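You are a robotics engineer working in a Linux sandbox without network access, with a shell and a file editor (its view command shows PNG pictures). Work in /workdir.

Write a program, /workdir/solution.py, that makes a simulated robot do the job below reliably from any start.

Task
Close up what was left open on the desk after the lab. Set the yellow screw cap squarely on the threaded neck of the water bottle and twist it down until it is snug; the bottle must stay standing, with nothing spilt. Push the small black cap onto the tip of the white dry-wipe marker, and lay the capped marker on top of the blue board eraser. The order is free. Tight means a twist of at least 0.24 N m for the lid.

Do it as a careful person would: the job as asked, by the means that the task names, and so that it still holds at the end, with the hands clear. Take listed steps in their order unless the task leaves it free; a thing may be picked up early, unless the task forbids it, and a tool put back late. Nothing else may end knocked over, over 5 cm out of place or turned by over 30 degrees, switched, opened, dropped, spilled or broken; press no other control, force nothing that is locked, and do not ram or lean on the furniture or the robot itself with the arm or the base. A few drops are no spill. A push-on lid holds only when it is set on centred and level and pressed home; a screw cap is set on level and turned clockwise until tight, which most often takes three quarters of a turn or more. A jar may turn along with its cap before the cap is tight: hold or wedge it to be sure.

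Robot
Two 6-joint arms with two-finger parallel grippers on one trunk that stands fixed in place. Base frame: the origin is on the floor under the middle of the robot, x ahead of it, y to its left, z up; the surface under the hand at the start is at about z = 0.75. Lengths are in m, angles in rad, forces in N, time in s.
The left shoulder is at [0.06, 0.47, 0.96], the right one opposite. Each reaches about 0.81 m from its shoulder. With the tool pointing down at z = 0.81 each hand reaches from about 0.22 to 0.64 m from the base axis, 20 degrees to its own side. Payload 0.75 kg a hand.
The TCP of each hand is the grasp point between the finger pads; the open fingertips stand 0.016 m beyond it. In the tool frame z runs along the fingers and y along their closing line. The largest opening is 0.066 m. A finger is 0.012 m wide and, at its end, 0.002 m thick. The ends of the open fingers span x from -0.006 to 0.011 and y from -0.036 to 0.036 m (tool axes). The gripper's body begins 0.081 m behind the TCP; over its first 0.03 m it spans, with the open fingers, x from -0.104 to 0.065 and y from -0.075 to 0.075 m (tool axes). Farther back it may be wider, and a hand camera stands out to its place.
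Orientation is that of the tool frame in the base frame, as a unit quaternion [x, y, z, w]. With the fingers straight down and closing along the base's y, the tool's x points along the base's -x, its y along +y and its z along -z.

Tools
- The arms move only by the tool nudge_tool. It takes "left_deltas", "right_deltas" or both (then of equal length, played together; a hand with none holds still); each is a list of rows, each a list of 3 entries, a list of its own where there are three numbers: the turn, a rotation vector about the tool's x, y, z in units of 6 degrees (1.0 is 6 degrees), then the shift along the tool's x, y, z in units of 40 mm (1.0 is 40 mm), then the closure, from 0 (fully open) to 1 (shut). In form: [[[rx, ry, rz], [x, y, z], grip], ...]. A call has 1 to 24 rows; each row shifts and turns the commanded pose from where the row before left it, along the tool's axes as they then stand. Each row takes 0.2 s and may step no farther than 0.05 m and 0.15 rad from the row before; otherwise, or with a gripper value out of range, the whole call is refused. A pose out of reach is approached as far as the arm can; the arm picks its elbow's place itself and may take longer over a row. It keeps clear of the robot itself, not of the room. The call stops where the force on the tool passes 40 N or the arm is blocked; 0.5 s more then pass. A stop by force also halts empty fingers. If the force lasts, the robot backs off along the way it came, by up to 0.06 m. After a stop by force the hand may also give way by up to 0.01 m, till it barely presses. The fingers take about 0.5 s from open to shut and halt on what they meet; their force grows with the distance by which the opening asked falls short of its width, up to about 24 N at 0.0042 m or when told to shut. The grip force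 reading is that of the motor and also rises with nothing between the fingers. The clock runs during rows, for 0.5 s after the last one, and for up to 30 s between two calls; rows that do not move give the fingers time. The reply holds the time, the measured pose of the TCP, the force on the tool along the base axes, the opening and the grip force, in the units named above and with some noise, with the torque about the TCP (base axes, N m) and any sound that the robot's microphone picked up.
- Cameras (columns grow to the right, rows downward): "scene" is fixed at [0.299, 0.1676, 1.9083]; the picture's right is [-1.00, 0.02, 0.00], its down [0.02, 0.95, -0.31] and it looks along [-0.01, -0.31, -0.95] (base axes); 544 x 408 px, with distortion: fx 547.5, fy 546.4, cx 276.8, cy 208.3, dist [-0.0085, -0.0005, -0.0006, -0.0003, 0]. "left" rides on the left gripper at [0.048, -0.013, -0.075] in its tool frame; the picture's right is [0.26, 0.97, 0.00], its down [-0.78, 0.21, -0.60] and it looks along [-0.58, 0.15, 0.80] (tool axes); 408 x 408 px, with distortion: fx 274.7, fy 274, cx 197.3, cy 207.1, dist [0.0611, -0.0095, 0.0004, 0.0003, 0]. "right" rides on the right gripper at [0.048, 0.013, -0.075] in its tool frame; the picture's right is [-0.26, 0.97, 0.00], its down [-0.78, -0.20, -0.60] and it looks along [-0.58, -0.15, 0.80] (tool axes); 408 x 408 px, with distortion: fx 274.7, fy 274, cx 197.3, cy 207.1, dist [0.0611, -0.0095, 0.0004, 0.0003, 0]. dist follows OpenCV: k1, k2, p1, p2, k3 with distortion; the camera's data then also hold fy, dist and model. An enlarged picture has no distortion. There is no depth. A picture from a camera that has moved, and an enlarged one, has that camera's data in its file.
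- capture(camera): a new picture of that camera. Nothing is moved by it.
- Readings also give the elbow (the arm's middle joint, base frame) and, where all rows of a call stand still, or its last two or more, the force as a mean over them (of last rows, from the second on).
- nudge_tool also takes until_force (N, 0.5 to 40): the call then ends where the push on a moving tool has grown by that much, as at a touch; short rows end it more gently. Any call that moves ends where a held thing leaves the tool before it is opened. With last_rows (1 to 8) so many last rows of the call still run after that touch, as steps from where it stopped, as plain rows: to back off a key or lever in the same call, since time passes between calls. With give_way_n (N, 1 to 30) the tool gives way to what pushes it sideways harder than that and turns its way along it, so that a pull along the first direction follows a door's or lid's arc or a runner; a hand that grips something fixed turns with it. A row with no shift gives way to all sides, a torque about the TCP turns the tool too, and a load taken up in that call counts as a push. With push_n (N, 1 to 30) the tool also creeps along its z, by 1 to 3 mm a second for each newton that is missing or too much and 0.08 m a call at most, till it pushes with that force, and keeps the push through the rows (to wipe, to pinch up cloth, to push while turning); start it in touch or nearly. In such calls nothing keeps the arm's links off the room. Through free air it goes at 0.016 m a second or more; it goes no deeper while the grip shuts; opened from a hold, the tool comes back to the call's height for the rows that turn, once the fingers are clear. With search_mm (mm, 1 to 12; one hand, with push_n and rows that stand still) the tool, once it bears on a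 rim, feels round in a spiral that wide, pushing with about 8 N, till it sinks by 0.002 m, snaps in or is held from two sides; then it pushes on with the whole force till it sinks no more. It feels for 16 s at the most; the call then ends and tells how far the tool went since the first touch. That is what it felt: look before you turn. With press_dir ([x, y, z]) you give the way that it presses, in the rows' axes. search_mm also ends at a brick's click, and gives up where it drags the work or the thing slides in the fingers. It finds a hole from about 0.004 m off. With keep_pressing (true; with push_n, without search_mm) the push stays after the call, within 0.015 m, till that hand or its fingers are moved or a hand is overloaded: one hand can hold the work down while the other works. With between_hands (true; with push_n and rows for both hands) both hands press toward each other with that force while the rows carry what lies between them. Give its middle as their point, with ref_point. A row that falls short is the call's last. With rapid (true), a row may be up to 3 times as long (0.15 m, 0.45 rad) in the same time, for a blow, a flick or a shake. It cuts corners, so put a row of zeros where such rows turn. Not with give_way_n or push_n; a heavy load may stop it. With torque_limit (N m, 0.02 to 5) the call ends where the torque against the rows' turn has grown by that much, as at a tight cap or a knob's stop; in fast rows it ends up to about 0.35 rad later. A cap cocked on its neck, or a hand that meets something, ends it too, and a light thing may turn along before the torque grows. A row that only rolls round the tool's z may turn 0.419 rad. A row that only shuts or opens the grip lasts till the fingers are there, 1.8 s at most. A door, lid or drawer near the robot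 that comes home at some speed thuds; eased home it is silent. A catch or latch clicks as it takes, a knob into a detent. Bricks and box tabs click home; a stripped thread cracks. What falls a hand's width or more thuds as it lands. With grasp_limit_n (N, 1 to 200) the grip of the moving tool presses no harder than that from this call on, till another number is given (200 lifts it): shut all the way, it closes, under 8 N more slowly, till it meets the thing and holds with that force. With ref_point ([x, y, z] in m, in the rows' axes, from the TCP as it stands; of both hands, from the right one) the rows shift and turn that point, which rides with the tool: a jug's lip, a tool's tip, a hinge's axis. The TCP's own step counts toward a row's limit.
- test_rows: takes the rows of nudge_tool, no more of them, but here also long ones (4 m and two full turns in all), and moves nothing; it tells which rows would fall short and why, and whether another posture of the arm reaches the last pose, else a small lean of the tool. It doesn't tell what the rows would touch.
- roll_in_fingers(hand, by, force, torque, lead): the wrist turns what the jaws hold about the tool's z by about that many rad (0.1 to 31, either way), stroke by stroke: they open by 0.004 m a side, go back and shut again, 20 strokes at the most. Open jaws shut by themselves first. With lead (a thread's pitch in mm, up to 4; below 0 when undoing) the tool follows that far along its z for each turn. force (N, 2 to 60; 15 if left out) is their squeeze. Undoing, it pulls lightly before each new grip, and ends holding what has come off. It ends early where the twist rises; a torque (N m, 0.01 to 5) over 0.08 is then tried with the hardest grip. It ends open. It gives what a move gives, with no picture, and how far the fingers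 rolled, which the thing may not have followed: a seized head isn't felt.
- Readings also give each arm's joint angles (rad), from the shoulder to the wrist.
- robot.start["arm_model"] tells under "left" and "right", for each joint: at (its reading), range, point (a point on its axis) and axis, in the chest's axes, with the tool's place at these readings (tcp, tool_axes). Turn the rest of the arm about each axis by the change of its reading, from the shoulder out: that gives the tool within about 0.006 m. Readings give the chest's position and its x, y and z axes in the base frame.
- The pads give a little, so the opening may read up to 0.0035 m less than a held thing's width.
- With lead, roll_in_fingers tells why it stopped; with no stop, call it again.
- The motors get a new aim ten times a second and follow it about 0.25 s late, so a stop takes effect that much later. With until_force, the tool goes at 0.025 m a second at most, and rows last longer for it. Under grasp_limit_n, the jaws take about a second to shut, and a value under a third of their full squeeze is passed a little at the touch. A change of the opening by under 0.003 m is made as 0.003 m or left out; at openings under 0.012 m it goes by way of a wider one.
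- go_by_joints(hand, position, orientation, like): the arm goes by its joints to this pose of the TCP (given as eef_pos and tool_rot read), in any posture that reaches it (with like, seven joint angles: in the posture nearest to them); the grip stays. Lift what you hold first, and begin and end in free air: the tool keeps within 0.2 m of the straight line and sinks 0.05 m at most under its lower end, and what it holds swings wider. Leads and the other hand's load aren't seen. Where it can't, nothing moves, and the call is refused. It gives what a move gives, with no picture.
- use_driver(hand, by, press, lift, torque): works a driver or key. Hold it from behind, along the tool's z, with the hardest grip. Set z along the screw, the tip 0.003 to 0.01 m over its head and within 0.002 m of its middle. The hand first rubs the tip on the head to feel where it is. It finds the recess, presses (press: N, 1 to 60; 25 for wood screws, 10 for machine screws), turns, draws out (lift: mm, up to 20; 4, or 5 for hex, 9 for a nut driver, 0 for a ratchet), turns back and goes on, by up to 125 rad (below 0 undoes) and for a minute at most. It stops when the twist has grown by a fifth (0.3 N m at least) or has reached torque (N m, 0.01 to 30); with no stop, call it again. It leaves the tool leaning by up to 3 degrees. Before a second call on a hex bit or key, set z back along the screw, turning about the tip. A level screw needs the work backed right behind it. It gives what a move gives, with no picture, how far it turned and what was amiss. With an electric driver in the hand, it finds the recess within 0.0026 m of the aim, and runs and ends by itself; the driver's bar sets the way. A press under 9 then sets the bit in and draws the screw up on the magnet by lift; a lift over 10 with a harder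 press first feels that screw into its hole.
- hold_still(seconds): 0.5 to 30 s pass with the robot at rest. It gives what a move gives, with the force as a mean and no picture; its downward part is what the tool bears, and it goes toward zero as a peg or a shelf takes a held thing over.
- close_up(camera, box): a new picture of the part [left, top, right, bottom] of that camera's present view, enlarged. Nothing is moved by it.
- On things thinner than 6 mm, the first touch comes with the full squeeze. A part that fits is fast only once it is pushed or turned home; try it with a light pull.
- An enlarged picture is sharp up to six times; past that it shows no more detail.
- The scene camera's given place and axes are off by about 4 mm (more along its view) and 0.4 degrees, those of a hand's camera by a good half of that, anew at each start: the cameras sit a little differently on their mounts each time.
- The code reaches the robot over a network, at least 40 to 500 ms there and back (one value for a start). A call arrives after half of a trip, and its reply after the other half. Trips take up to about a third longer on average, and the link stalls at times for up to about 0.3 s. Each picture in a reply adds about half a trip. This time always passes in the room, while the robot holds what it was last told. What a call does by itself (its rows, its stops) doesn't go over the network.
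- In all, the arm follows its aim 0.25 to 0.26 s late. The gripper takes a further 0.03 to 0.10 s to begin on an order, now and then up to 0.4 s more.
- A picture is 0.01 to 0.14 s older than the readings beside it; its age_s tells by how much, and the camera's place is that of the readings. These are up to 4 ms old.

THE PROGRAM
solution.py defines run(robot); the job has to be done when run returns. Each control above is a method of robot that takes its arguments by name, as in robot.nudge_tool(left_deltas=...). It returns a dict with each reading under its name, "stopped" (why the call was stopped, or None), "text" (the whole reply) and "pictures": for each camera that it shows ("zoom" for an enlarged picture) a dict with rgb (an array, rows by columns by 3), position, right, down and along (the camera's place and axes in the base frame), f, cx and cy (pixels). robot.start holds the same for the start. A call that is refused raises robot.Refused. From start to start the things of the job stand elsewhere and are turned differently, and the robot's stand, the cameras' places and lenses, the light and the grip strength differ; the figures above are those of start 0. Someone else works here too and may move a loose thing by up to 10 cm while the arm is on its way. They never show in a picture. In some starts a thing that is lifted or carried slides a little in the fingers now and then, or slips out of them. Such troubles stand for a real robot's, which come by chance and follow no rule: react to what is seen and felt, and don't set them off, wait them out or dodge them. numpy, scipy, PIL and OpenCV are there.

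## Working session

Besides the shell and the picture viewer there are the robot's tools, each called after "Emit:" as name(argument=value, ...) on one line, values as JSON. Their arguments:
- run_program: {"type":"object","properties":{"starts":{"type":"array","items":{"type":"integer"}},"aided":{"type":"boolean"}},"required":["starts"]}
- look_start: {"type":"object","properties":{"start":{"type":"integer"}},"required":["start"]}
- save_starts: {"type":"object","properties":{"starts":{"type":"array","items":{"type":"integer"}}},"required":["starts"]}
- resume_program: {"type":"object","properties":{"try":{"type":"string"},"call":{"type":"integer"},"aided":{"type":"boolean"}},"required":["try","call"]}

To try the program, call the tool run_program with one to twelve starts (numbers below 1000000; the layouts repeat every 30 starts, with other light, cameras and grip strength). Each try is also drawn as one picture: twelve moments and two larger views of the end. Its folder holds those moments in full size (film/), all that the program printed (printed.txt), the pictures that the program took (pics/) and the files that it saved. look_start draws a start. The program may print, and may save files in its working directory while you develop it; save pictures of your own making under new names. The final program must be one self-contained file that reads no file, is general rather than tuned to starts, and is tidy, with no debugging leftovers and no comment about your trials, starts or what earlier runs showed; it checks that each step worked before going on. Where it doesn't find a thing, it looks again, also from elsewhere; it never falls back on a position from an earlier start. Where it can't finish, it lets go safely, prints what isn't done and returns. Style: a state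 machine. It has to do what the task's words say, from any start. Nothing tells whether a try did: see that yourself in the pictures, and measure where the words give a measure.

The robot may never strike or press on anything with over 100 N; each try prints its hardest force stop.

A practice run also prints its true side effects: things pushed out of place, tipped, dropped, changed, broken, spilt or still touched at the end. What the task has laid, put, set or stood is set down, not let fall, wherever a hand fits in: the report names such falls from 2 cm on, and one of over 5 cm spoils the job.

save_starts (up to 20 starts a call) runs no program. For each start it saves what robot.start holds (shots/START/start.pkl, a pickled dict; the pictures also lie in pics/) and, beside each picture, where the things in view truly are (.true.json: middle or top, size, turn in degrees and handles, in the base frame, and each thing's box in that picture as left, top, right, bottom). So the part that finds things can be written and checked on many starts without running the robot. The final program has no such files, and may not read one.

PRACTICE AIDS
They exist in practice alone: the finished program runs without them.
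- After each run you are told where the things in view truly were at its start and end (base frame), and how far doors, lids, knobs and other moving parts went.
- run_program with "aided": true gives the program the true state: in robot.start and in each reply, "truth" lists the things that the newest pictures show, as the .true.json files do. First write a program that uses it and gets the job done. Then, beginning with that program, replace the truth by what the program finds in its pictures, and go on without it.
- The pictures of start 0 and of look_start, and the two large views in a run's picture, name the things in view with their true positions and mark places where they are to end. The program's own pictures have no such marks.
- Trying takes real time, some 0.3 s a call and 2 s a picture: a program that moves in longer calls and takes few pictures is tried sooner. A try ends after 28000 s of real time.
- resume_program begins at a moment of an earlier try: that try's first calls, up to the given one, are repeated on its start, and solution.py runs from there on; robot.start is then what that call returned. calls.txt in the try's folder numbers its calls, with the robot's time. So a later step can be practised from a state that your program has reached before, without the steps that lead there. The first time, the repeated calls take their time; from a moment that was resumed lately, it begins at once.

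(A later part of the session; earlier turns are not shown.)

```bash
cd /workdir; ls; ls src dev runs; wc -l src/*.py; cat dev/build.sh
```

```text
dev
pics
runs
shots
solution.py
src
start0
dev:
D.npy
__pycache__
build.sh
core.py
dims.py
fake.py
fing0.py
fing1.py
fing2.py
fit0.py
fr.py
fr2.py
grip0.py
h.py
kin.py
lay.py
lib.py
look.py
m0.png
m12.png
m18.png
m24.png
m6.png
mont.py
o.png
o1.png
o2.png
ortho0.py
ov.py
plot.py
reg0.py
reg1.py
t_bot.py
t_cov.py
t_det.py
t_dim.py
t_fit.py
t_fr.py
t_ik.py
t_k.py
t_lid.py
t_map.py
t_plan.py
t_q.py
t_sv.py
t_y.py
tab.py
tab2.py
v_004_start3.pkl
v_004_start8.pkl
v_006_start0.pkl
v_010_start10.pkl
v_013_start11.pkl
v_013_start21.pkl
v_013_start22.pkl
v_013_start27.pkl
v_013_start28.pkl
v_013_start37.pkl
v_013_start4.pkl
v_013_start5.pkl
vis.py

runs:
003_start3
004_start3
004_start8
005_start37
006_start0
007_start0
008_start0
009_start0
010_start10
011_start10
012_start10
013_start11
013_start21
013_start22
013_start27
013_start28
013_start37
013_start4
013_start5

src:
a_geometry.py
b_vision.py
c_arm.py
d_things.py
e_plan.py
f_job.py
  162 src/a_geometry.py
  339 src/b_vision.py
  310 src/c_arm.py
  215 src/d_things.py
  237 src/e_plan.py
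  235 src/f_job.py
 1498 total
#!/bin/bash
cat /workdir/src/[a-z]_*.py > /workdir/dev/core.py
```

```bash
cd /workdir; cat src/a_geometry.py src/b_vision.py
```

```text
import copy
from contextlib import contextmanager
from functools import lru_cache

import cv2
import numpy as np
from scipy.optimize import least_squares
from scipy.spatial import cKDTree
from scipy.spatial.transform import Rotation

MM = 0.001
DEG = np.pi / 180
DESK_Z = 0.75
UP = np.array([0.0, 0.0, 1.0])


class Setback(Exception):
    """A step did not work; the state machine looks again and decides anew."""


# ------------------------------------------------------------------ geometry

def unit(v):
    return np.asarray(v, float) / np.linalg.norm(v)


def flat(v):
    return np.array([v[0], v[1], 0.0])


def heading(angle):
    return np.array([np.cos(angle), np.sin(angle), 0.0])


def azimuth(v):
    return float(np.arctan2(v[1], v[0]))


def wrap(angle):
    return (angle + np.pi) % (2 * np.pi) - np.pi


def angle_between(a, b):
    return float(np.arctan2(np.linalg.norm(np.cross(a, b)), np.dot(a, b)))


def rot_x(a):
    c, s = np.cos(a), np.sin(a)
    return np.array([[1, 0, 0], [0, c, -s], [0, s, c]])


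def rot_y(a):
    c, s = np.cos(a), np.sin(a)
    return np.array([[c, 0, s], [0, 1, 0], [-s, 0, c]])


def rot_z(a):
    c, s = np.cos(a), np.sin(a)
    return np.array([[c, -s, 0], [s, c, 0], [0, 0, 1]])


def turn(vector):
    return cv2.Rodrigues(np.array(vector, float))[0]


def turn_of(matrix):
    return Rotation.from_matrix(matrix).as_rotvec()


def swing(a, b):
    """The least turn that takes direction a to direction b."""
    axis = np.cross(a, b)
    if np.linalg.norm(axis) < 1e-9:
        axis = np.cross(a, np.eye(3)[np.argmin(np.abs(a))])
    return turn(unit(axis) * angle_between(a, b))


def pointing(yaw, lean=0.0, roll=0.0):
    """Tool axes: fingers down, the camera looking toward `yaw`, then leant that way and rolled."""
    return rot_z(yaw) @ rot_y(-lean) @ np.diag([-1.0, 1.0, -1.0]) @ rot_z(roll)


def frame(z, y):
    """Axes with this z, and a y as near to the given one as can be."""
    x = unit(np.cross(y, z))
    return np.array([x, np.cross(unit(z), x), unit(z)]).T


class Pose:
    def __init__(self, p=(0, 0, 0), R=np.eye(3)):
        self.p, self.R = np.array(p, float), np.array(R, float)

    def __matmul__(self, other):
        return Pose(self.p + self.R @ other.p, self.R @ other.R)

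    def inverse(self):
        return Pose(-self.R.T @ self.p, self.R.T)

    def place(self, points):
        return np.asarray(points) @ self.R.T + self.p

    def local(self, points):
        return (np.asarray(points) - self.p) @ self.R

    def moved(self, shift, rotation=(0, 0, 0)):
        """Shifted, and turned about its own origin, along the outer frame's axes."""
        return Pose(self.p + shift, turn(rotation) @ self.R)

    def gap_to(self, other):
        return np.r_[other.p - self.p, turn_of(other.R @ self.R.T)]

    def toward(self, other, share):
        gap = self.gap_to(other) * share
        return self.moved(gap[:3], gap[3:])

    @property
    def axis(self):
        return self.R[:, 2]


# ---------------------------------------------------------------- kinematics

UPPER_ARM = np.array([0.05955, 0.0, 0.3])
FOREARM, HAND = 0.3, 0.1998
JOINT_LOW = np.array([-3.05, -1.81, 0.04, -3.05, -1.83, -3.05])
JOINT_HIGH = np.array([3.05, 1.22, 3.10, 3.05, 2.19, 3.05])


def chain(shoulder, q):
    """The tool's pose, and a point on each joint's axis with that axis."""
    upper = rot_z(q[0]) @ rot_y(q[1])
    elbow = shoulder + upper @ UPPER_ARM
    fore = upper @ rot_y(q[2] - np.pi / 2)
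    wrist = elbow + FOREARM * fore[:, 0]
    hand = fore @ rot_x(q[3]) @ rot_y(q[4])
    tool = Pose(wrist + HAND * hand[:, 0], hand @ rot_x(q[5]) @ rot_y(np.pi / 2))
    points = np.array([shoulder, shoulder, elbow, wrist, wrist, wrist])
    axes = np.array([UP, upper[:, 1], upper[:, 1], fore[:, 0], hand[:, 1], hand[:, 0]])
    return tool, points, axes


def jacobian(shoulder, q):
    tool, points, axes = chain(shoulder, q)
    return np.hstack([np.cross(axes, tool.p - points), axes]).T


def joints_for(shoulder, tool):
    """Joint angles (elbow up, wrist bent forward) for a tool pose, or None where it is out of reach."""
    w = tool.p - HAND * tool.axis - shoulder
    upper, bend = np.linalg.norm(UPPER_ARM), np.arctan2(UPPER_ARM[0], UPPER_ARM[2])
    cosine = (w @ w - upper ** 2 - FOREARM ** 2) / (2 * upper * FOREARM)
    if abs(cosine) >= 1:
        return None
    elbow = np.arccos(cosine)
    lift = np.arctan2(np.hypot(w[0], w[1]), w[2]) - np.arctan2(
        FOREARM * np.sin(elbow), upper + FOREARM * cosine)
    arm = [azimuth(w), lift - bend, elbow + bend]
    m = (rot_z(arm[0]) @ rot_y(lift + elbow - np.pi / 2)).T @ tool.R @ rot_y(-np.pi / 2)
    return np.array(arm + [np.arctan2(m[1, 0], -m[2, 0]), np.arccos(np.clip(m[0, 0], -1, 1)),
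                           np.arctan2(m[0, 1], m[0, 2])])


# ------------------------------------------------------------------ pictures

class View:
    """An undistorted picture with the pose of its camera."""

    def __init__(self, picture):
        self.K = np.array([[picture["f"], 0, picture["cx"]],
                           [0, picture.get("fy", picture["f"]), picture["cy"]], [0, 0, 1.0]])
        self.rgb = np.ascontiguousarray(picture["rgb"])
        self.size = self.rgb.shape[1::-1]
        if "dist" in picture:
            maps = cv2.initUndistortRectifyMap(self.K, np.array(picture["dist"], float), None,
                                               self.K, self.size, cv2.CV_32FC1)
            self.rgb = cv2.remap(self.rgb, *maps, cv2.INTER_CUBIC)
        axes = np.array([picture["right"], picture["down"], picture["along"]]).T
        self.pose = Pose(picture["position"], Rotation.from_matrix(axes).as_matrix())
        self.hidden = np.zeros(self.size[::-1], bool)
        wood = self.rgb[is_wood(self.rgb)]
        self.wood = np.median(wood, 0) if len(wood) > 500 else np.array([190.0, 145.0, 105.0])

    def project(self, points):
        d = self.pose.local(points) @ self.K.T
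        return d[..., :2] / np.maximum(d[..., 2:], 1e-4)

    def rays(self, pixels):
        pixels = np.asarray(pixels, float)
        straight = np.concatenate([pixels, np.ones_like(pixels[..., :1])], -1)
        return straight @ np.linalg.inv(self.K).T @ self.pose.R.T

    def on_level(self, pixels, z=DESK_Z):
        d = self.rays(pixels)
        return self.pose.p + d * (z - self.pose.p[2]) / np.minimum(d[..., 2:], -1e-6)

    def homography(self, z=DESK_Z):
        x, y, height = self.pose.p
        return self.K @ self.pose.R.T @ np.array([[1, 0, -x], [0, 1, -y], [0, 0, z - height]])

    def pixels(self):
        return np.stack(np.meshgrid(np.arange(self.size[0]), np.arange(self.size[1])), -1)

    def pixel_size(self, point):
        return self.pose.local(point)[2] / self.K[0, 0]

    def shows(self, points, margin=3):
        u = np.round(self.project(np.atleast_2d(points))).astype(int)
        inside = np.all((u >= margin) & (u < np.array(self.size) - margin), -1)
        inside[inside] = ~self.hidden[u[inside, 1], u[inside, 0]]
        return inside

    def hide(self, points, margin):
        """Marks the outline of a convex part as hiding what lies behind it."""
        points = points[self.pose.local(points)[:, 2] > 5 * MM]
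        if len(points) >= 3:
            hull = cv2.convexHull(np.clip(self.project(points), -2e4, 2e4).astype(np.int32))
            mask = cv2.fillConvexPoly(np.zeros(self.hidden.shape, np.uint8), hull, 1)
            self.hidden = self.hidden | grow(mask, 2 * margin + 1)


def shrink(mask, n):
    return cv2.erode(mask.astype(np.uint8), np.ones((n, n), np.uint8), borderValue=0) > 0


def grow(mask, n):
    return cv2.dilate(mask.astype(np.uint8), np.ones((n, n), np.uint8)) > 0


def blur(image, sigma, mask=None):
    if mask is None:
        return cv2.GaussianBlur(image, (0, 0), sigma)
    weight = mask.astype(np.float32)
    return blur(image * weight, sigma) / (blur(weight, sigma) + 1e-4)


def channels(rgb):
    return np.moveaxis(np.asarray(rgb, np.float32), -1, 0)


def is_wood(rgb):
    r, g, b = channels(blur(rgb, 1.0))
    return (r > 60) & (r - b > 0.13 * r) & (r > 1.04 * g) & (b > 0.3 * r)


def lightness(rgb):
    return np.log(np.maximum(np.asarray(rgb, np.float32) @ np.float32([0.2, 0.45, 0.35]), 0) + 10)


def grain(shade, mask):
    detail = blur(shade, 0.8, mask) - blur(shade, 4.0, mask)
    contrast = np.sqrt(blur(detail * detail, 12, mask) + 0.004 ** 2)
    return np.clip(detail / contrast, -2.5, 2.5) * mask


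class DeskMap:
    """The desk top's wood grain seen from above. It tells where a hand camera truly is."""

    CELL, ORIGIN, SIZE = 0.5 * MM, np.array([0.05, -0.7]), (1800, 2000)

    def __init__(self):
        self.to_metres = np.array([[self.CELL, 0, self.ORIGIN[0]],
                                   [0, self.CELL, self.ORIGIN[1]], [0, 0, 1]])
        self.shade = np.zeros(self.SIZE[::-1], np.float32)
        self.wood = np.zeros(self.SIZE[::-1], bool)

    def add(self, view):
        """Fills in the wood that this view shows and the map lacks."""
        warp = view.homography() @ self.to_metres
        rays = view.rays(view.pixels())
        sharp = (DESK_Z - view.pose.p[2]) / np.minimum(rays[..., 2], -1e-6) < 1.6 * MM * view.K[0, 0]
        usable = shrink(is_wood(view.rgb) & ~view.hidden & sharp, 5).astype(np.uint8)
        wood = cv2.warpPerspective(usable, warp, self.SIZE, flags=cv2.WARP_INVERSE_MAP) > 0
        shade = cv2.warpPerspective(lightness(view.rgb), warp, self.SIZE,
                                    flags=cv2.INTER_CUBIC | cv2.WARP_INVERSE_MAP)
        coarse = blur(shade[::4, ::4].copy(), 5, wood[::4, ::4])
        new = wood & ~self.wood
        self.shade[new] = (shade - cv2.resize(coarse, self.SIZE))[new]
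        self.wood |= wood

    def expected(self, view):
        """The grain as this view should show it, and where it is known."""
        warp = view.homography() @ self.to_metres
        triple = np.array([[3, 0, 1], [0, 3, 1], [0, 0, 1.0]])
        large = cv2.warpPerspective(self.shade, triple @ warp, (3 * view.size[0], 3 * view.size[1]))
        shade = cv2.resize(large, view.size, interpolation=cv2.INTER_AREA)
        known = cv2.warpPerspective(self.wood.astype(np.uint8), warp, view.size,
                                    flags=cv2.INTER_NEAREST) > 0
        rays = view.rays(view.pixels())
        known &= rays[..., 2] < -0.25 * np.linalg.norm(rays, axis=-1)
        return grain(shade, known), known

    def match_patches(self, view, seen, wood, reach, half=18, step=14):
        """Moves the view's pose to where most patches of grain agree; gives their number."""
        expected = np.pad(self.expected(view)[0], reach)
        cover = cv2.blur(wood.astype(np.float32), (2 * half + 1,) * 2)
        pairs = []
        for y in range(half, view.size[1] - half, step):
            for x in range(half, view.size[0] - half, step):
                if cover[y, x] < 0.85:
                    continue
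                patch = seen[y - half:y + half + 1, x - half:x + half + 1]
                window = expected[y - half:y + half + 2 * reach + 1, x - half:x + half + 2 * reach + 1]
                score = cv2.matchTemplate(window, patch, cv2.TM_CCORR) / ((patch * patch).sum() + 1)
                row, column = np.unravel_index(score.argmax(), score.shape)
                if score[row, column] > 0.35:
                    pairs.append((x, y, x + column - reach, y + row - reach))
        if len(pairs) < 12:
            return 0
        pairs = np.array(pairs, float)
        pixels, points = pairs[:, :2].copy(), view.on_level(pairs[:, 2:])
        found, _, _, agreeing = cv2.solvePnPRansac(
            points, pixels, view.K, None, iterationsCount=1500, reprojectionError=2.0,
            confidence=0.9999, flags=cv2.SOLVEPNP_AP3P)
        if not found or len(agreeing) < 10:
            return 0
        pixels, points, start = pixels[agreeing.ravel()], points[agreeing.ravel()], view.pose

        def misfit(x):
            view.pose = start.moved(x[:3], x[3:])
            return np.r_[(view.project(points) - pixels).ravel(), x[:3] / 0.01, x[3:] / 0.05]

        misfit(least_squares(misfit, np.zeros(6)).x)
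        return len(agreeing)

    def align(self, view, seen, wood):
        """Polishes the view's pose pixel by pixel; gives its covariance, or None on a poor match."""
        local = view.rays(view.pixels()) @ view.pose.R
        seen_slope = np.gradient(seen)
        for _ in range(6):
            expected, known = self.expected(view)
            use = shrink(known & wood, 3)
            if use.sum() < 5000:
                return None
            likeness = blur(expected * seen, 8, use) / np.sqrt(
                blur(expected ** 2, 8, use) * blur(seen ** 2, 8, use) + 1e-6)
            x, y = local[use, 0], local[use, 1]
            nearness = local[use] @ view.pose.R[2] / (DESK_Z - view.pose.p[2])
            zero = np.zeros_like(x)
            across = np.stack([nearness, zero, -x * nearness, -x * y, 1 + x * x, -y], -1)
            along = np.stack([zero, nearness, -y * nearness, -1 - y * y, x * y, x], -1)
            first, second = (view.K[0, 0] * (gx[use, None] * across + gy[use, None] * along)
                             for gy, gx in (np.gradient(expected), seen_slope))
            weight = np.clip(likeness[use, None], 0, 1) ** 3
            normal = (first * weight).T @ second
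            normal = (normal + normal.T) / 2
            if np.linalg.eigvalsh(normal)[0] <= 0:
                return None
            step = np.linalg.solve(normal, ((first + second) / 2 * weight).T @ (seen - expected)[use])
            view.pose = view.pose.moved(view.pose.R @ step[:3], view.pose.R @ step[3:])
            if np.abs(step).max() < 1e-4:
                break
        good = likeness[use] > 0.6
        if good.mean() < 0.45 or good.sum() < 4000:
            return None
        axes = np.kron(np.eye(2), view.pose.R)
        return 10 * axes @ np.linalg.inv(normal) @ axes.T

    def locate(self, view):
        """Corrects the view's pose in place; gives its covariance, or None and leaves the pose."""
        wood = shrink(is_wood(view.rgb) & ~view.hidden, 7)
        seen, guess = grain(lightness(view.rgb), wood), view.pose
        for reaches in ((6,), (45, 6)):
            if all(self.match_patches(view, seen, wood, reach) for reach in reaches):
                covariance = self.align(view, seen, wood)
                if covariance is not None:
                    return covariance
            view.pose = guess
        return None


# ----------------------------------------------------------- fitting outlines

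def yellowness(rgb):
    r, g, b = channels(rgb)
    return (np.minimum(r, 1.25 * g) - b - 1.5 * np.maximum(r - 1.25 * g, 0)) / (r + b + 30)


def blueness(rgb):
    r, _, b = channels(rgb)
    return (b - r) / (r + b + 30)


def whiteness(rgb):
    r, _, b = channels(rgb)
    return 0.5 * np.log(np.maximum(b, 0) + 10) - np.abs(r - b) / (r + b + 30) * 2


def blackness(rgb):
    return -0.5 * np.log(np.maximum(channels(rgb)[0], 0) + 15)


def ring(radius, z, n=48):
    a = np.linspace(0, 2 * np.pi, n, endpoint=False)
    return np.stack([radius * np.cos(a), radius * np.sin(a), np.full(n, z)], -1)


def turned(*profile):
    """Points on a round body about z, from (radius, z) pairs in millimetres."""
    return np.vstack([ring(r * MM, z * MM) for r, z in profile])


def outline(view, pose, body, spacing=2.5):
    """Points of a convex body that lie on its outline in the view, with the outward normals."""
    pixels = view.project(pose.place(body))
    order = cv2.convexHull(pixels.astype(np.float32), returnPoints=False).ravel()
    order = np.r_[order, order[0]]
    sides = np.diff(pixels[order], axis=0)
    lengths = np.linalg.norm(sides, axis=1) + 1e-9
    ends = np.cumsum(lengths)
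    at = np.linspace(0, ends[-1], int(np.clip(ends[-1] / spacing, 24, 220)), endpoint=False)
    side = np.searchsorted(ends, at, side="right")
    share = (1 - (ends[side] - at) / lengths[side])[:, None]
    points = body[order[side]] * (1 - share) + body[order[side + 1]] * share
    normals = np.stack([sides[side, 1], -sides[side, 0]], -1) / lengths[side, None]
    outward = np.sum(normals * (pixels[order[side]] - pixels.mean(0)), 1) > 0
    return points, np.where(outward[:, None], normals, -normals)


def find_edges(view, pixels, normals, score, reach, least):
    """How far along each normal the score falls off; NaN where it shows no such edge."""
    steps = np.arange(-2 * reach - 7, 2 * reach + 8) / 2
    at = (pixels[:, None] + normals[:, None] * steps[:, None]).astype(np.float32)
    colours = cv2.remap(view.rgb.astype(np.float32), at[..., 0], at[..., 1], cv2.INTER_LINEAR)
    blocked = cv2.remap(view.hidden.astype(np.uint8), at[..., 0], at[..., 1], cv2.INTER_NEAREST,
                        borderValue=1)
    value = score(colours)
    fall = (value[:, 2:-12] + value[:, 4:-10] - value[:, 10:-4] - value[:, 12:-2]) / 2
    fall[grow_along(blocked, 9)[:, 7:-7]] = 0
    best = np.argmax(fall * np.exp(-0.5 * (steps[7:-7] / (1.2 * reach + 1)) ** 2), axis=1)
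    rows = np.arange(len(best))
    window = colours[rows[:, None], best[:, None] + np.arange(1, 14)]
    inner, outer = window[:, :2].mean(1), window[:, -2:].mean(1)
    contrast = inner - outer
    share = np.einsum("nkc,nc->nk", window - outer[:, None], contrast) / (
        np.sum(contrast ** 2, 1, keepdims=True) + 1)
    offset = steps[best + 7] + (np.clip(share, 0, 1).sum(1) - 6.5) / 2
    return np.where(fall[rows, best] > least, offset, np.nan)


def grow_along(mask, n):
    return cv2.dilate(mask.astype(np.uint8), np.ones((1, n), np.uint8)) > 0


class Fit:
    """A fitted pose, the share of the outline in sight, and the share of that which agreed."""

    def __init__(self, pose, in_sight=0.0, agreed=0.0):
        self.pose, self.in_sight, self.agreed = pose, in_sight, agreed

    def holds(self, in_sight=0.5, agreed=0.6):
        return self.in_sight >= in_sight and self.agreed >= agreed


def fit_outline(views, parts, pose_of, spread, search):
    """Fits the pose `pose_of(x)` so that the parts' outlines lie on edges in the views.

    A part is (body, score, least fall, filter of its outline's points); `spread` tells how far
    each x may be from zero and `search` how far, in metres, an edge may be from its place.
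    """
    x = np.zeros(len(spread))
    for search_share in (1.0, 0.5, 0.25, 0.0, 0.0):
        pose, found, total, in_sight = pose_of(x), [], 0, 0
        for view in views:
            if view.pose.local(pose.p)[2] < 0.02:
                continue
            size = view.pixel_size(pose.p)
            reach = int(np.clip(search * search_share / size, 2, 40))
            for body, score, least, keep in parts:
                points, normals = outline(view, pose, body)
                if keep is not None:
                    kept = keep(points, pose.local(view.pose.p))
                    points, normals = points[kept], normals[kept]
                total += len(points)
                shown = view.shows(pose.place(points)) if len(points) else np.zeros(0, bool)
                if not shown.any():
                    continue
                points, normals = points[shown], normals[shown]
                pixels = view.project(pose.place(points))
                offset = find_edges(view, pixels, normals, score, reach, least)
                ok = ~np.isnan(offset)
                in_sight += len(points)
                found.append((view, points[ok], normals[ok], pixels[ok] + normals[ok] * offset[ok, None],
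                              max(0.5, 0.25 * MM / size)))
        if sum(len(entry[1]) for entry in found) < 8:
            return Fit(pose)

        def distances(y):
            placed = pose_of(y)
            return np.concatenate([np.sum((v.project(placed.place(p)) - e) * n, 1) / noise
                                   for v, p, n, e, noise in found])

        softness = 1 + 6 * search_share

        def misfit(y):
            d = distances(y)
            return np.r_[np.sign(d) * softness * np.sqrt(np.log1p((d / softness) ** 2)), y / spread]

        x = least_squares(misfit, x, x_scale=spread, max_nfev=25).x
    return Fit(pose_of(x), in_sight / total, float(np.sum(np.abs(distances(x)) < 2.2)) / in_sight)
```

```bash
cd /workdir; cat src/c_arm.py
```

```text
# ---------------------------------------------------------------------- arms

FULL_OPENING = 0.066
FINGERTIP = 0.016
CAMERA_SEAT = {
    "left": Pose([0.048, -0.013, -0.075], [[0.2566, -0.7762, -0.5759], [0.9665, 0.2061, 0.1529],
                                           [0.0, -0.5958, 0.8031]]),
    "right": Pose([0.048, 0.013, -0.075], [[-0.2566, -0.7762, -0.5759], [0.9665, -0.2061, -0.1529],
                                           [0.0, -0.5958, 0.8031]]),
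}
FINGER = np.array([(-72, -20, 22, 5, 26), (-46, -28, 33, 5, 26), (-10, -9, 17, 2, 13), (16, -1.3, 8.8, 0, 2)]) * MM
HAND_BOXES = np.array([(-22, 20, -75, 75, -96, -72), (20, 64, -25, 25, -90, -66), (-35, 20, -25, 25, -130, -95),
                       (-104, -40, -25, 25, -135, -98), (-24, 24, -30, 30, -200, -130)]) * MM


def finger_shape(side, opening):
    """Points on one finger in the tool frame, from its sections (z, x from, x to, y from, y to)."""
    points = []
    for z in np.r_[-72, -59, -46, -34, -22, -10, -1, 8, 16] * MM:
        x0, x1, y0, y1 = (np.interp(z, FINGER[:, 0], FINGER[:, k]) for k in range(1, 5))
        points += [[x, side * (opening / 2 + y), z] for x in np.linspace(x0, x1, 4) for y in (y0, y1)]
    return np.array(points)


@lru_cache(maxsize=None)
def hand_shape(opening_mm):
    """Points on the hand; the room that each needs beside things, and above what it works on."""
    points = [finger_shape(side, opening_mm * MM) for side in (-1, 1)]
    for limits in HAND_BOXES.reshape(-1, 3, 2):
        steps = [np.linspace(low, high, int((high - low) / 0.016) + 2) for low, high in limits]
        grid = np.stack(np.meshgrid(*steps), -1).reshape(-1, 3)
        points.append(grid[np.any(np.isclose(grid, limits[:, 0]) | np.isclose(grid, limits[:, 1]), 1)])
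    points = np.vstack(points)
    height = FINGERTIP - points[:, 2]
    return points, np.interp(height, [0, 0.08], [3 * MM, 8 * MM]), np.interp(height, [0, 0.08], [MM, 8 * MM])


class ArmModel:
    """Learns from located pictures where the tool truly is for given joint readings.

    The unknowns are the frame's shift and turn, the joints' zero errors, their sag under the
    arm's weight, and a small error of the tool frame.
    """

    SPREAD = np.r_[[0.008] * 3, [0.008] * 3, [0.015] * 3, [0.04] * 3, 0.002, 0.002, 0.02, 0.02,
                   [0.001] * 3, [0.005] * 3]
    NOISE = np.diag(np.r_[[0.35 * MM] * 3, [0.1 * DEG] * 3] ** 2)

    def __init__(self, shoulder):
        self.shoulder = shoulder
        self.x, self.covariance = np.zeros(len(self.SPREAD)), np.diag(self.SPREAD ** 2)
        self.last_q, self.last_rest = np.zeros(6), np.zeros(6)

    def smooth(self, q, x):
        tool, points, axes = chain(self.shoulder, q)
        masses = np.array([(points[1] + points[2]) / 2, (points[2] + points[3]) / 2,
                           points[3] + 0.08 * tool.axis])
        true_q = q + x[6:12]
        for joint, first, give in zip((1, 2, 3, 4), (0, 1, 2, 2), x[12:16]):
            lever = (masses[first:] - points[joint]).sum(0)
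            true_q[joint] += give * 8.0 * (lever[0] * axes[joint, 1] - lever[1] * axes[joint, 0])
        pose = chain(self.shoulder, true_q)[0] @ Pose(x[16:19], turn(x[19:22]))
        middle, frame_turn = np.array([0.4, -0.2, DESK_Z]), turn(x[3:6])
        return Pose(middle + x[:3] + frame_turn @ (pose.p - middle), frame_turn @ pose.R)

    def tool(self, q):
        rest = self.last_rest * np.exp(-np.sum((q - self.last_q) ** 2) / 0.6 ** 2)
        return self.smooth(q, self.x).moved(rest[:3], rest[3:])

    def joints(self, tool):
        """The joint readings at which the tool truly stands at this pose, or None."""
        q = joints_for(self.shoulder, tool)
        if q is None:
            return None
        for _ in range(6):
            gap = self.tool(q).gap_to(tool)
            if np.abs(gap).max() < 1e-4:
                break
            q = q + damped_step(jacobian(self.shoulder, q), gap, 0.004)
        return q

    def learn(self, q, tool, covariance):
        """Takes in a measured tool pose, unless it contradicts all that is known."""
        expected = self.smooth(q, self.x)
        slopes = np.array([expected.gap_to(self.smooth(q, self.x + 1e-4 * e)) / 1e-4
                           for e in np.eye(len(self.x))]).T
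        spread = slopes @ self.covariance @ slopes.T + self.NOISE + covariance
        surprise = expected.gap_to(tool)
        if surprise @ np.linalg.solve(spread + 60 * self.NOISE, surprise) > 40:
            return False
        gain = self.covariance @ slopes.T @ np.linalg.inv(spread)
        self.x = self.x + gain @ surprise
        self.covariance = self.covariance - gain @ slopes @ self.covariance
        rest = self.smooth(q, self.x).gap_to(tool)
        self.last_q, self.last_rest = q, 4 * self.NOISE @ np.linalg.solve(4 * self.NOISE + covariance, rest)
        return True


def damped_step(slopes, gap, damping):
    weight = np.r_[1, 1, 1, 0.2, 0.2, 0.2]
    a = slopes * weight[:, None]
    return np.linalg.solve(a.T @ a + damping ** 2 * np.eye(6), a.T @ (gap * weight))


class Arm:
    """One arm, moved in true coordinates, with its joints' friction made up for."""

    LEAD = np.array([[-2, -33, -6, -1, -6, -4], [2, 3, 2, 4, 2, 3]]) * 1e-3
    STIFFNESS = np.array([100.0, 280.0, 240.0, 15.0, 37.0, 10.0])

    def __init__(self, robot, side, desk):
        self.robot, self.side, self.desk = robot, side, desk
        start, model = robot.start, robot.start["arm_model"][side]
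        self.shoulder = np.array(start["chest position"]).round(2) + model["point"][1]
        self.signs = np.ones(6) if model["axis"][0][2] > 0 else np.array([-1, 1, 1, -1, 1, -1.0])
        self.model = ArmModel(self.shoulder)
        self.camera = CAMERA_SEAT[side]
        self.lead = self.LEAD.copy()
        self.closure, self.seated, self.sightings = 0.0, False, []
        self.weight = 0.0
        self.read(start)
        self.command = self.q.copy()
        self.sent = chain(self.shoulder, self.q)[0]
        self.load = np.zeros(6)

    def read(self, reply):
        self.reply = reply
        degrees = np.round(np.array(reply[self.side + "_joint angles"])[[0, 1, 3, 4, 5, 6]] / DEG, 1)
        rough = degrees * DEG * self.signs
        self.measured = Pose(reply[self.side + "_eef_pos"],
                             Rotation.from_quat(reply[self.side + "_tool_rot"]).as_matrix())
        trust = np.r_[[6.0] * 3, [0.55] * 3]
        slopes = jacobian(self.shoulder, rough) * trust[:, None]
        gap = chain(self.shoulder, rough)[0].gap_to(self.measured) * trust
        self.q = rough + np.linalg.solve(slopes.T @ slopes + np.eye(6), slopes.T @ gap)
        self.opening = reply[self.side + "_width"]
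        self.force = np.array(reply[self.side + "_force"])
        self.twist = -np.dot(reply[self.side + "_wrist_torque"], self.measured.axis)

    @property
    def pose(self):
        return self.model.tool(self.q)

    def reset_command(self):
        self.command, self.sent, self.load = self.q.copy(), self.measured, np.zeros(6)

    def rows_to(self, commands):
        rows = []
        for q in commands:
            goal = chain(self.shoulder, q)[0]
            gap = self.sent.gap_to(goal)
            count = int(max(np.linalg.norm(gap[:3]) / 0.048, np.linalg.norm(gap[3:]) / 0.145)) + 1
            for left in range(count, 0, -1):
                following = self.sent.toward(goal, 1 / left)
                step = self.sent.inverse() @ following
                rows.append([(turn_of(step.R) / (6 * DEG)).tolist(), (step.p / 0.04).tolist(), self.closure])
                self.sent = following
            self.command = q
        return rows

    def still(self, count):
        return [[[0, 0, 0], [0, 0, 0], self.closure]] * count

    def play(self, rows, **options):
        for first in range(0, len(rows), 24):
            reply = self.robot.nudge_tool(**{self.side + "_deltas": rows[first:first + 24]}, **options)
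            self.read(reply)
            if reply["stopped"] or "out of reach" in reply["text"]:
                self.reset_command()
                raise Setback(f"the {self.side} arm was stopped: {reply['stopped'] or 'out of reach'}")

    def strain(self, q, push):
        """How far the joints give when the tool bears down with so many newtons."""
        return -jacobian(self.shoulder, q)[2] * (push - self.weight) / self.STIFFNESS

    def follow(self, path):
        """Moves through joint angles in free air, and learns the shoulder's friction on the way."""
        offset = np.clip(self.command - self.q - self.load, *self.lead)
        previous, commands = self.q, []
        for q in path:
            moves = np.abs(q - previous) > 1.5e-3
            offset = np.where(moves, np.where(q > previous, self.lead[1], self.lead[0]), offset)
            previous, self.load = np.where(moves, q, previous), self.strain(q, 0)
            commands.append(q + offset + self.load)
        last_step = path[-1][1] - (path[-2] if len(path) > 1 else self.q)[1]
        self.play(self.rows_to(commands) + self.still(1))
        if abs(last_step) > 4e-3 and not self.weight:
            way = int(last_step > 0)
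            seen = np.clip(self.command[1] - self.q[1] - self.LEAD[way, 1], -0.015, 0.015) + self.LEAD[way, 1]
            self.lead[way, 1] += 0.4 * (seen - self.lead[way, 1])

    def joints(self, tool):
        q = self.model.joints(tool)
        if q is None or np.any(q < JOINT_LOW + 0.02) or np.any(q > JOINT_HIGH - 0.02):
            raise Setback(f"the {self.side} arm cannot reach a pose")
        return q

    def move(self, goal, step=0.02):
        """Moves straight to a tool pose."""
        start = self.pose
        count = int(np.linalg.norm(start.gap_to(goal) * [1, 1, 1, 0.25, 0.25, 0.25]) / step) + 1
        self.follow([self.joints(start.toward(goal, (index + 1) / count)) for index in range(count)])

    def dip(self, depth):
        """Lowers the tool by the shoulder alone, which disturbs its place least."""
        command = self.command.copy()
        command[1] = self.q[1] - depth / jacobian(self.shoulder, self.q)[2, 1] + self.lead[1, 1] + self.load[1]
        self.play(self.rows_to([(self.command + command) / 2, command]) + self.still(1))

    def bear(self, goal, push):
        """Bears down with about so many newtons, at any height, and steers toward the rest of the goal."""
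        q = self.joints(goal.moved(UP * (self.pose.p[2] - goal.p[2])))
        load = self.strain(q, push)
        command = self.command + 0.6 * (q - self.q) + load - self.load
        command[1], command[5], self.load = self.q[1] + self.lead[1, 1] + load[1], q[5], load
        self.play(self.rows_to([(self.command + command) / 2, command]) + self.still(2))

    def settle(self, goal, within=0.6 * MM, loose=None, tries=12):
        """Trims the pose until it is within so much of the goal; along `loose` it may be farther off."""
        weight = np.diag([1, 1, 1, 0.07, 0.07, 0.07])
        if loose is not None:
            weight[:3, :3] -= 0.85 * np.outer(loose, loose)
        for attempt in range(tries):
            gap = weight @ self.pose.gap_to(goal)
            if np.linalg.norm(gap) < within * (1 + attempt / tries):
                return True
            slopes = weight @ jacobian(self.shoulder, self.q)
            offset = self.command[1] - self.q[1] - self.load[1]
            for reluctance in (0.02, 0.25):
                damping = np.diag([0.02, reluctance, 0.02, 0.01, 0.01, 0.01]) ** 2
                step = np.linalg.solve(slopes.T @ slopes + damping, slopes.T @ gap)
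                slack = self.lead[int(step[1] > 0), 1] - offset
                if abs(slack) < 0.015:
                    break
            else:
                step[1] = step[1] + slack / 0.7 if abs(step[1]) > 1.5e-3 else 0
            self.play(self.rows_to([self.command + 0.7 * step]) + self.still(1))
        return False

    def grip(self, opening, limit=200):
        self.closure = float(np.clip(1 - opening / FULL_OPENING, 0, 1))
        self.play(self.still(3), grasp_limit_n=limit)

    def picture(self, around=None, width=None):
        """A picture of this hand's camera, placed by the model; enlarged around a point if given."""
        whole = self.robot.start["pictures"][self.side]
        size = np.array(whole["rgb"].shape[1::-1])
        box, camera = np.r_[0, 0, size], self.pose @ self.camera
        if around is not None:
            x, y, z = camera.local(around)
            half = np.clip(whole["f"] * width / 2 / max(z, 0.02), size[0] / 12, size[0] / 2)
            middle = np.clip(np.array([x, y]) / max(z, 0.02) * whole["f"] + [whole["cx"], whole["cy"]],
                             half, size - half)
            box = np.r_[middle - half, middle + half]
        view = View(self.robot.close_up(camera=self.side, box=[int(v) for v in box])["pictures"]["zoom"])
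        view.pose = camera
        return view

    def hide_fingers(self, view):
        tool = view.pose @ self.camera.inverse()
        for side in (-1, 1):
            view.hide(tool.place(finger_shape(side, self.opening)), int(1 + view.K[0, 0] / 200))

    def look(self, around=None, width=None):
        """Takes a picture. A whole picture also finds the hand's true pose on the desk map."""
        view = self.picture(around, width)
        if around is None and not self.seated and self.opening > FULL_OPENING - MM:
            self.seat_camera(view)
        self.hide_fingers(view)
        if around is None:
            covariance = self.desk.locate(view)
            view.located = covariance is not None and self.take_in(self.q, view.pose, covariance)
            if view.located:
                self.sightings.append((self.q, view.pose, covariance))
            else:
                view.pose = self.pose @ self.camera
        return view

    def take_in(self, q, camera, covariance):
        tool = camera @ self.camera.inverse()
        lever = np.eye(6)
        lever[:3, 3:] = np.cross(tool.p - camera.p, np.eye(3))
        return self.model.learn(q, tool, lever @ covariance @ lever.T)

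    def seat_camera(self, view):
        """Finds how the camera truly sits on the hand, from the open fingertips in its picture."""
        view.pose = self.camera
        far = np.sign(-self.camera.p[1])
        parts = []
        for side, (inner, outer) in ((far, (-4.6, 13.9)), (-far, (-2.5, 14.9))):
            corners = [(-1.2, 16), (8.8, 16), (outer, 0), (inner, 0)]
            body = np.array([[x * MM, side * self.opening / 2, z * MM] for x, z in corners])
            parts.append((body, blackness, 0.12, lambda points, eye: points[:, 2] > 2 * MM))
        fit = fit_outline([view], parts, lambda x: Pose(x[:3], turn(x[3:])),
                          np.r_[[4 * MM] * 3, [0.1 * DEG] * 3], 7 * MM)
        if fit.holds(0.9, 0.85):
            self.camera, self.seated = fit.pose.inverse() @ self.camera, True
            self.model = ArmModel(self.shoulder)
            for sighting in self.sightings:
                self.take_in(*sighting)
        view.pose = self.pose @ self.camera

    def bulk(self, q, tool, opening):
        """Points on the hand and forearm, with the room that each needs beside things and above the desk."""
        points, beside, above = hand_shape(round(opening / MM))
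        elbow = self.shoulder + rot_z(q[0]) @ rot_y(q[1]) @ UPPER_ARM
        forearm = np.linspace(tool.p - HAND * tool.axis, elbow, 10)
        return np.vstack([tool.place(points), forearm]), np.r_[beside, [0.05] * 10], np.r_[above, [0.05] * 10]
```

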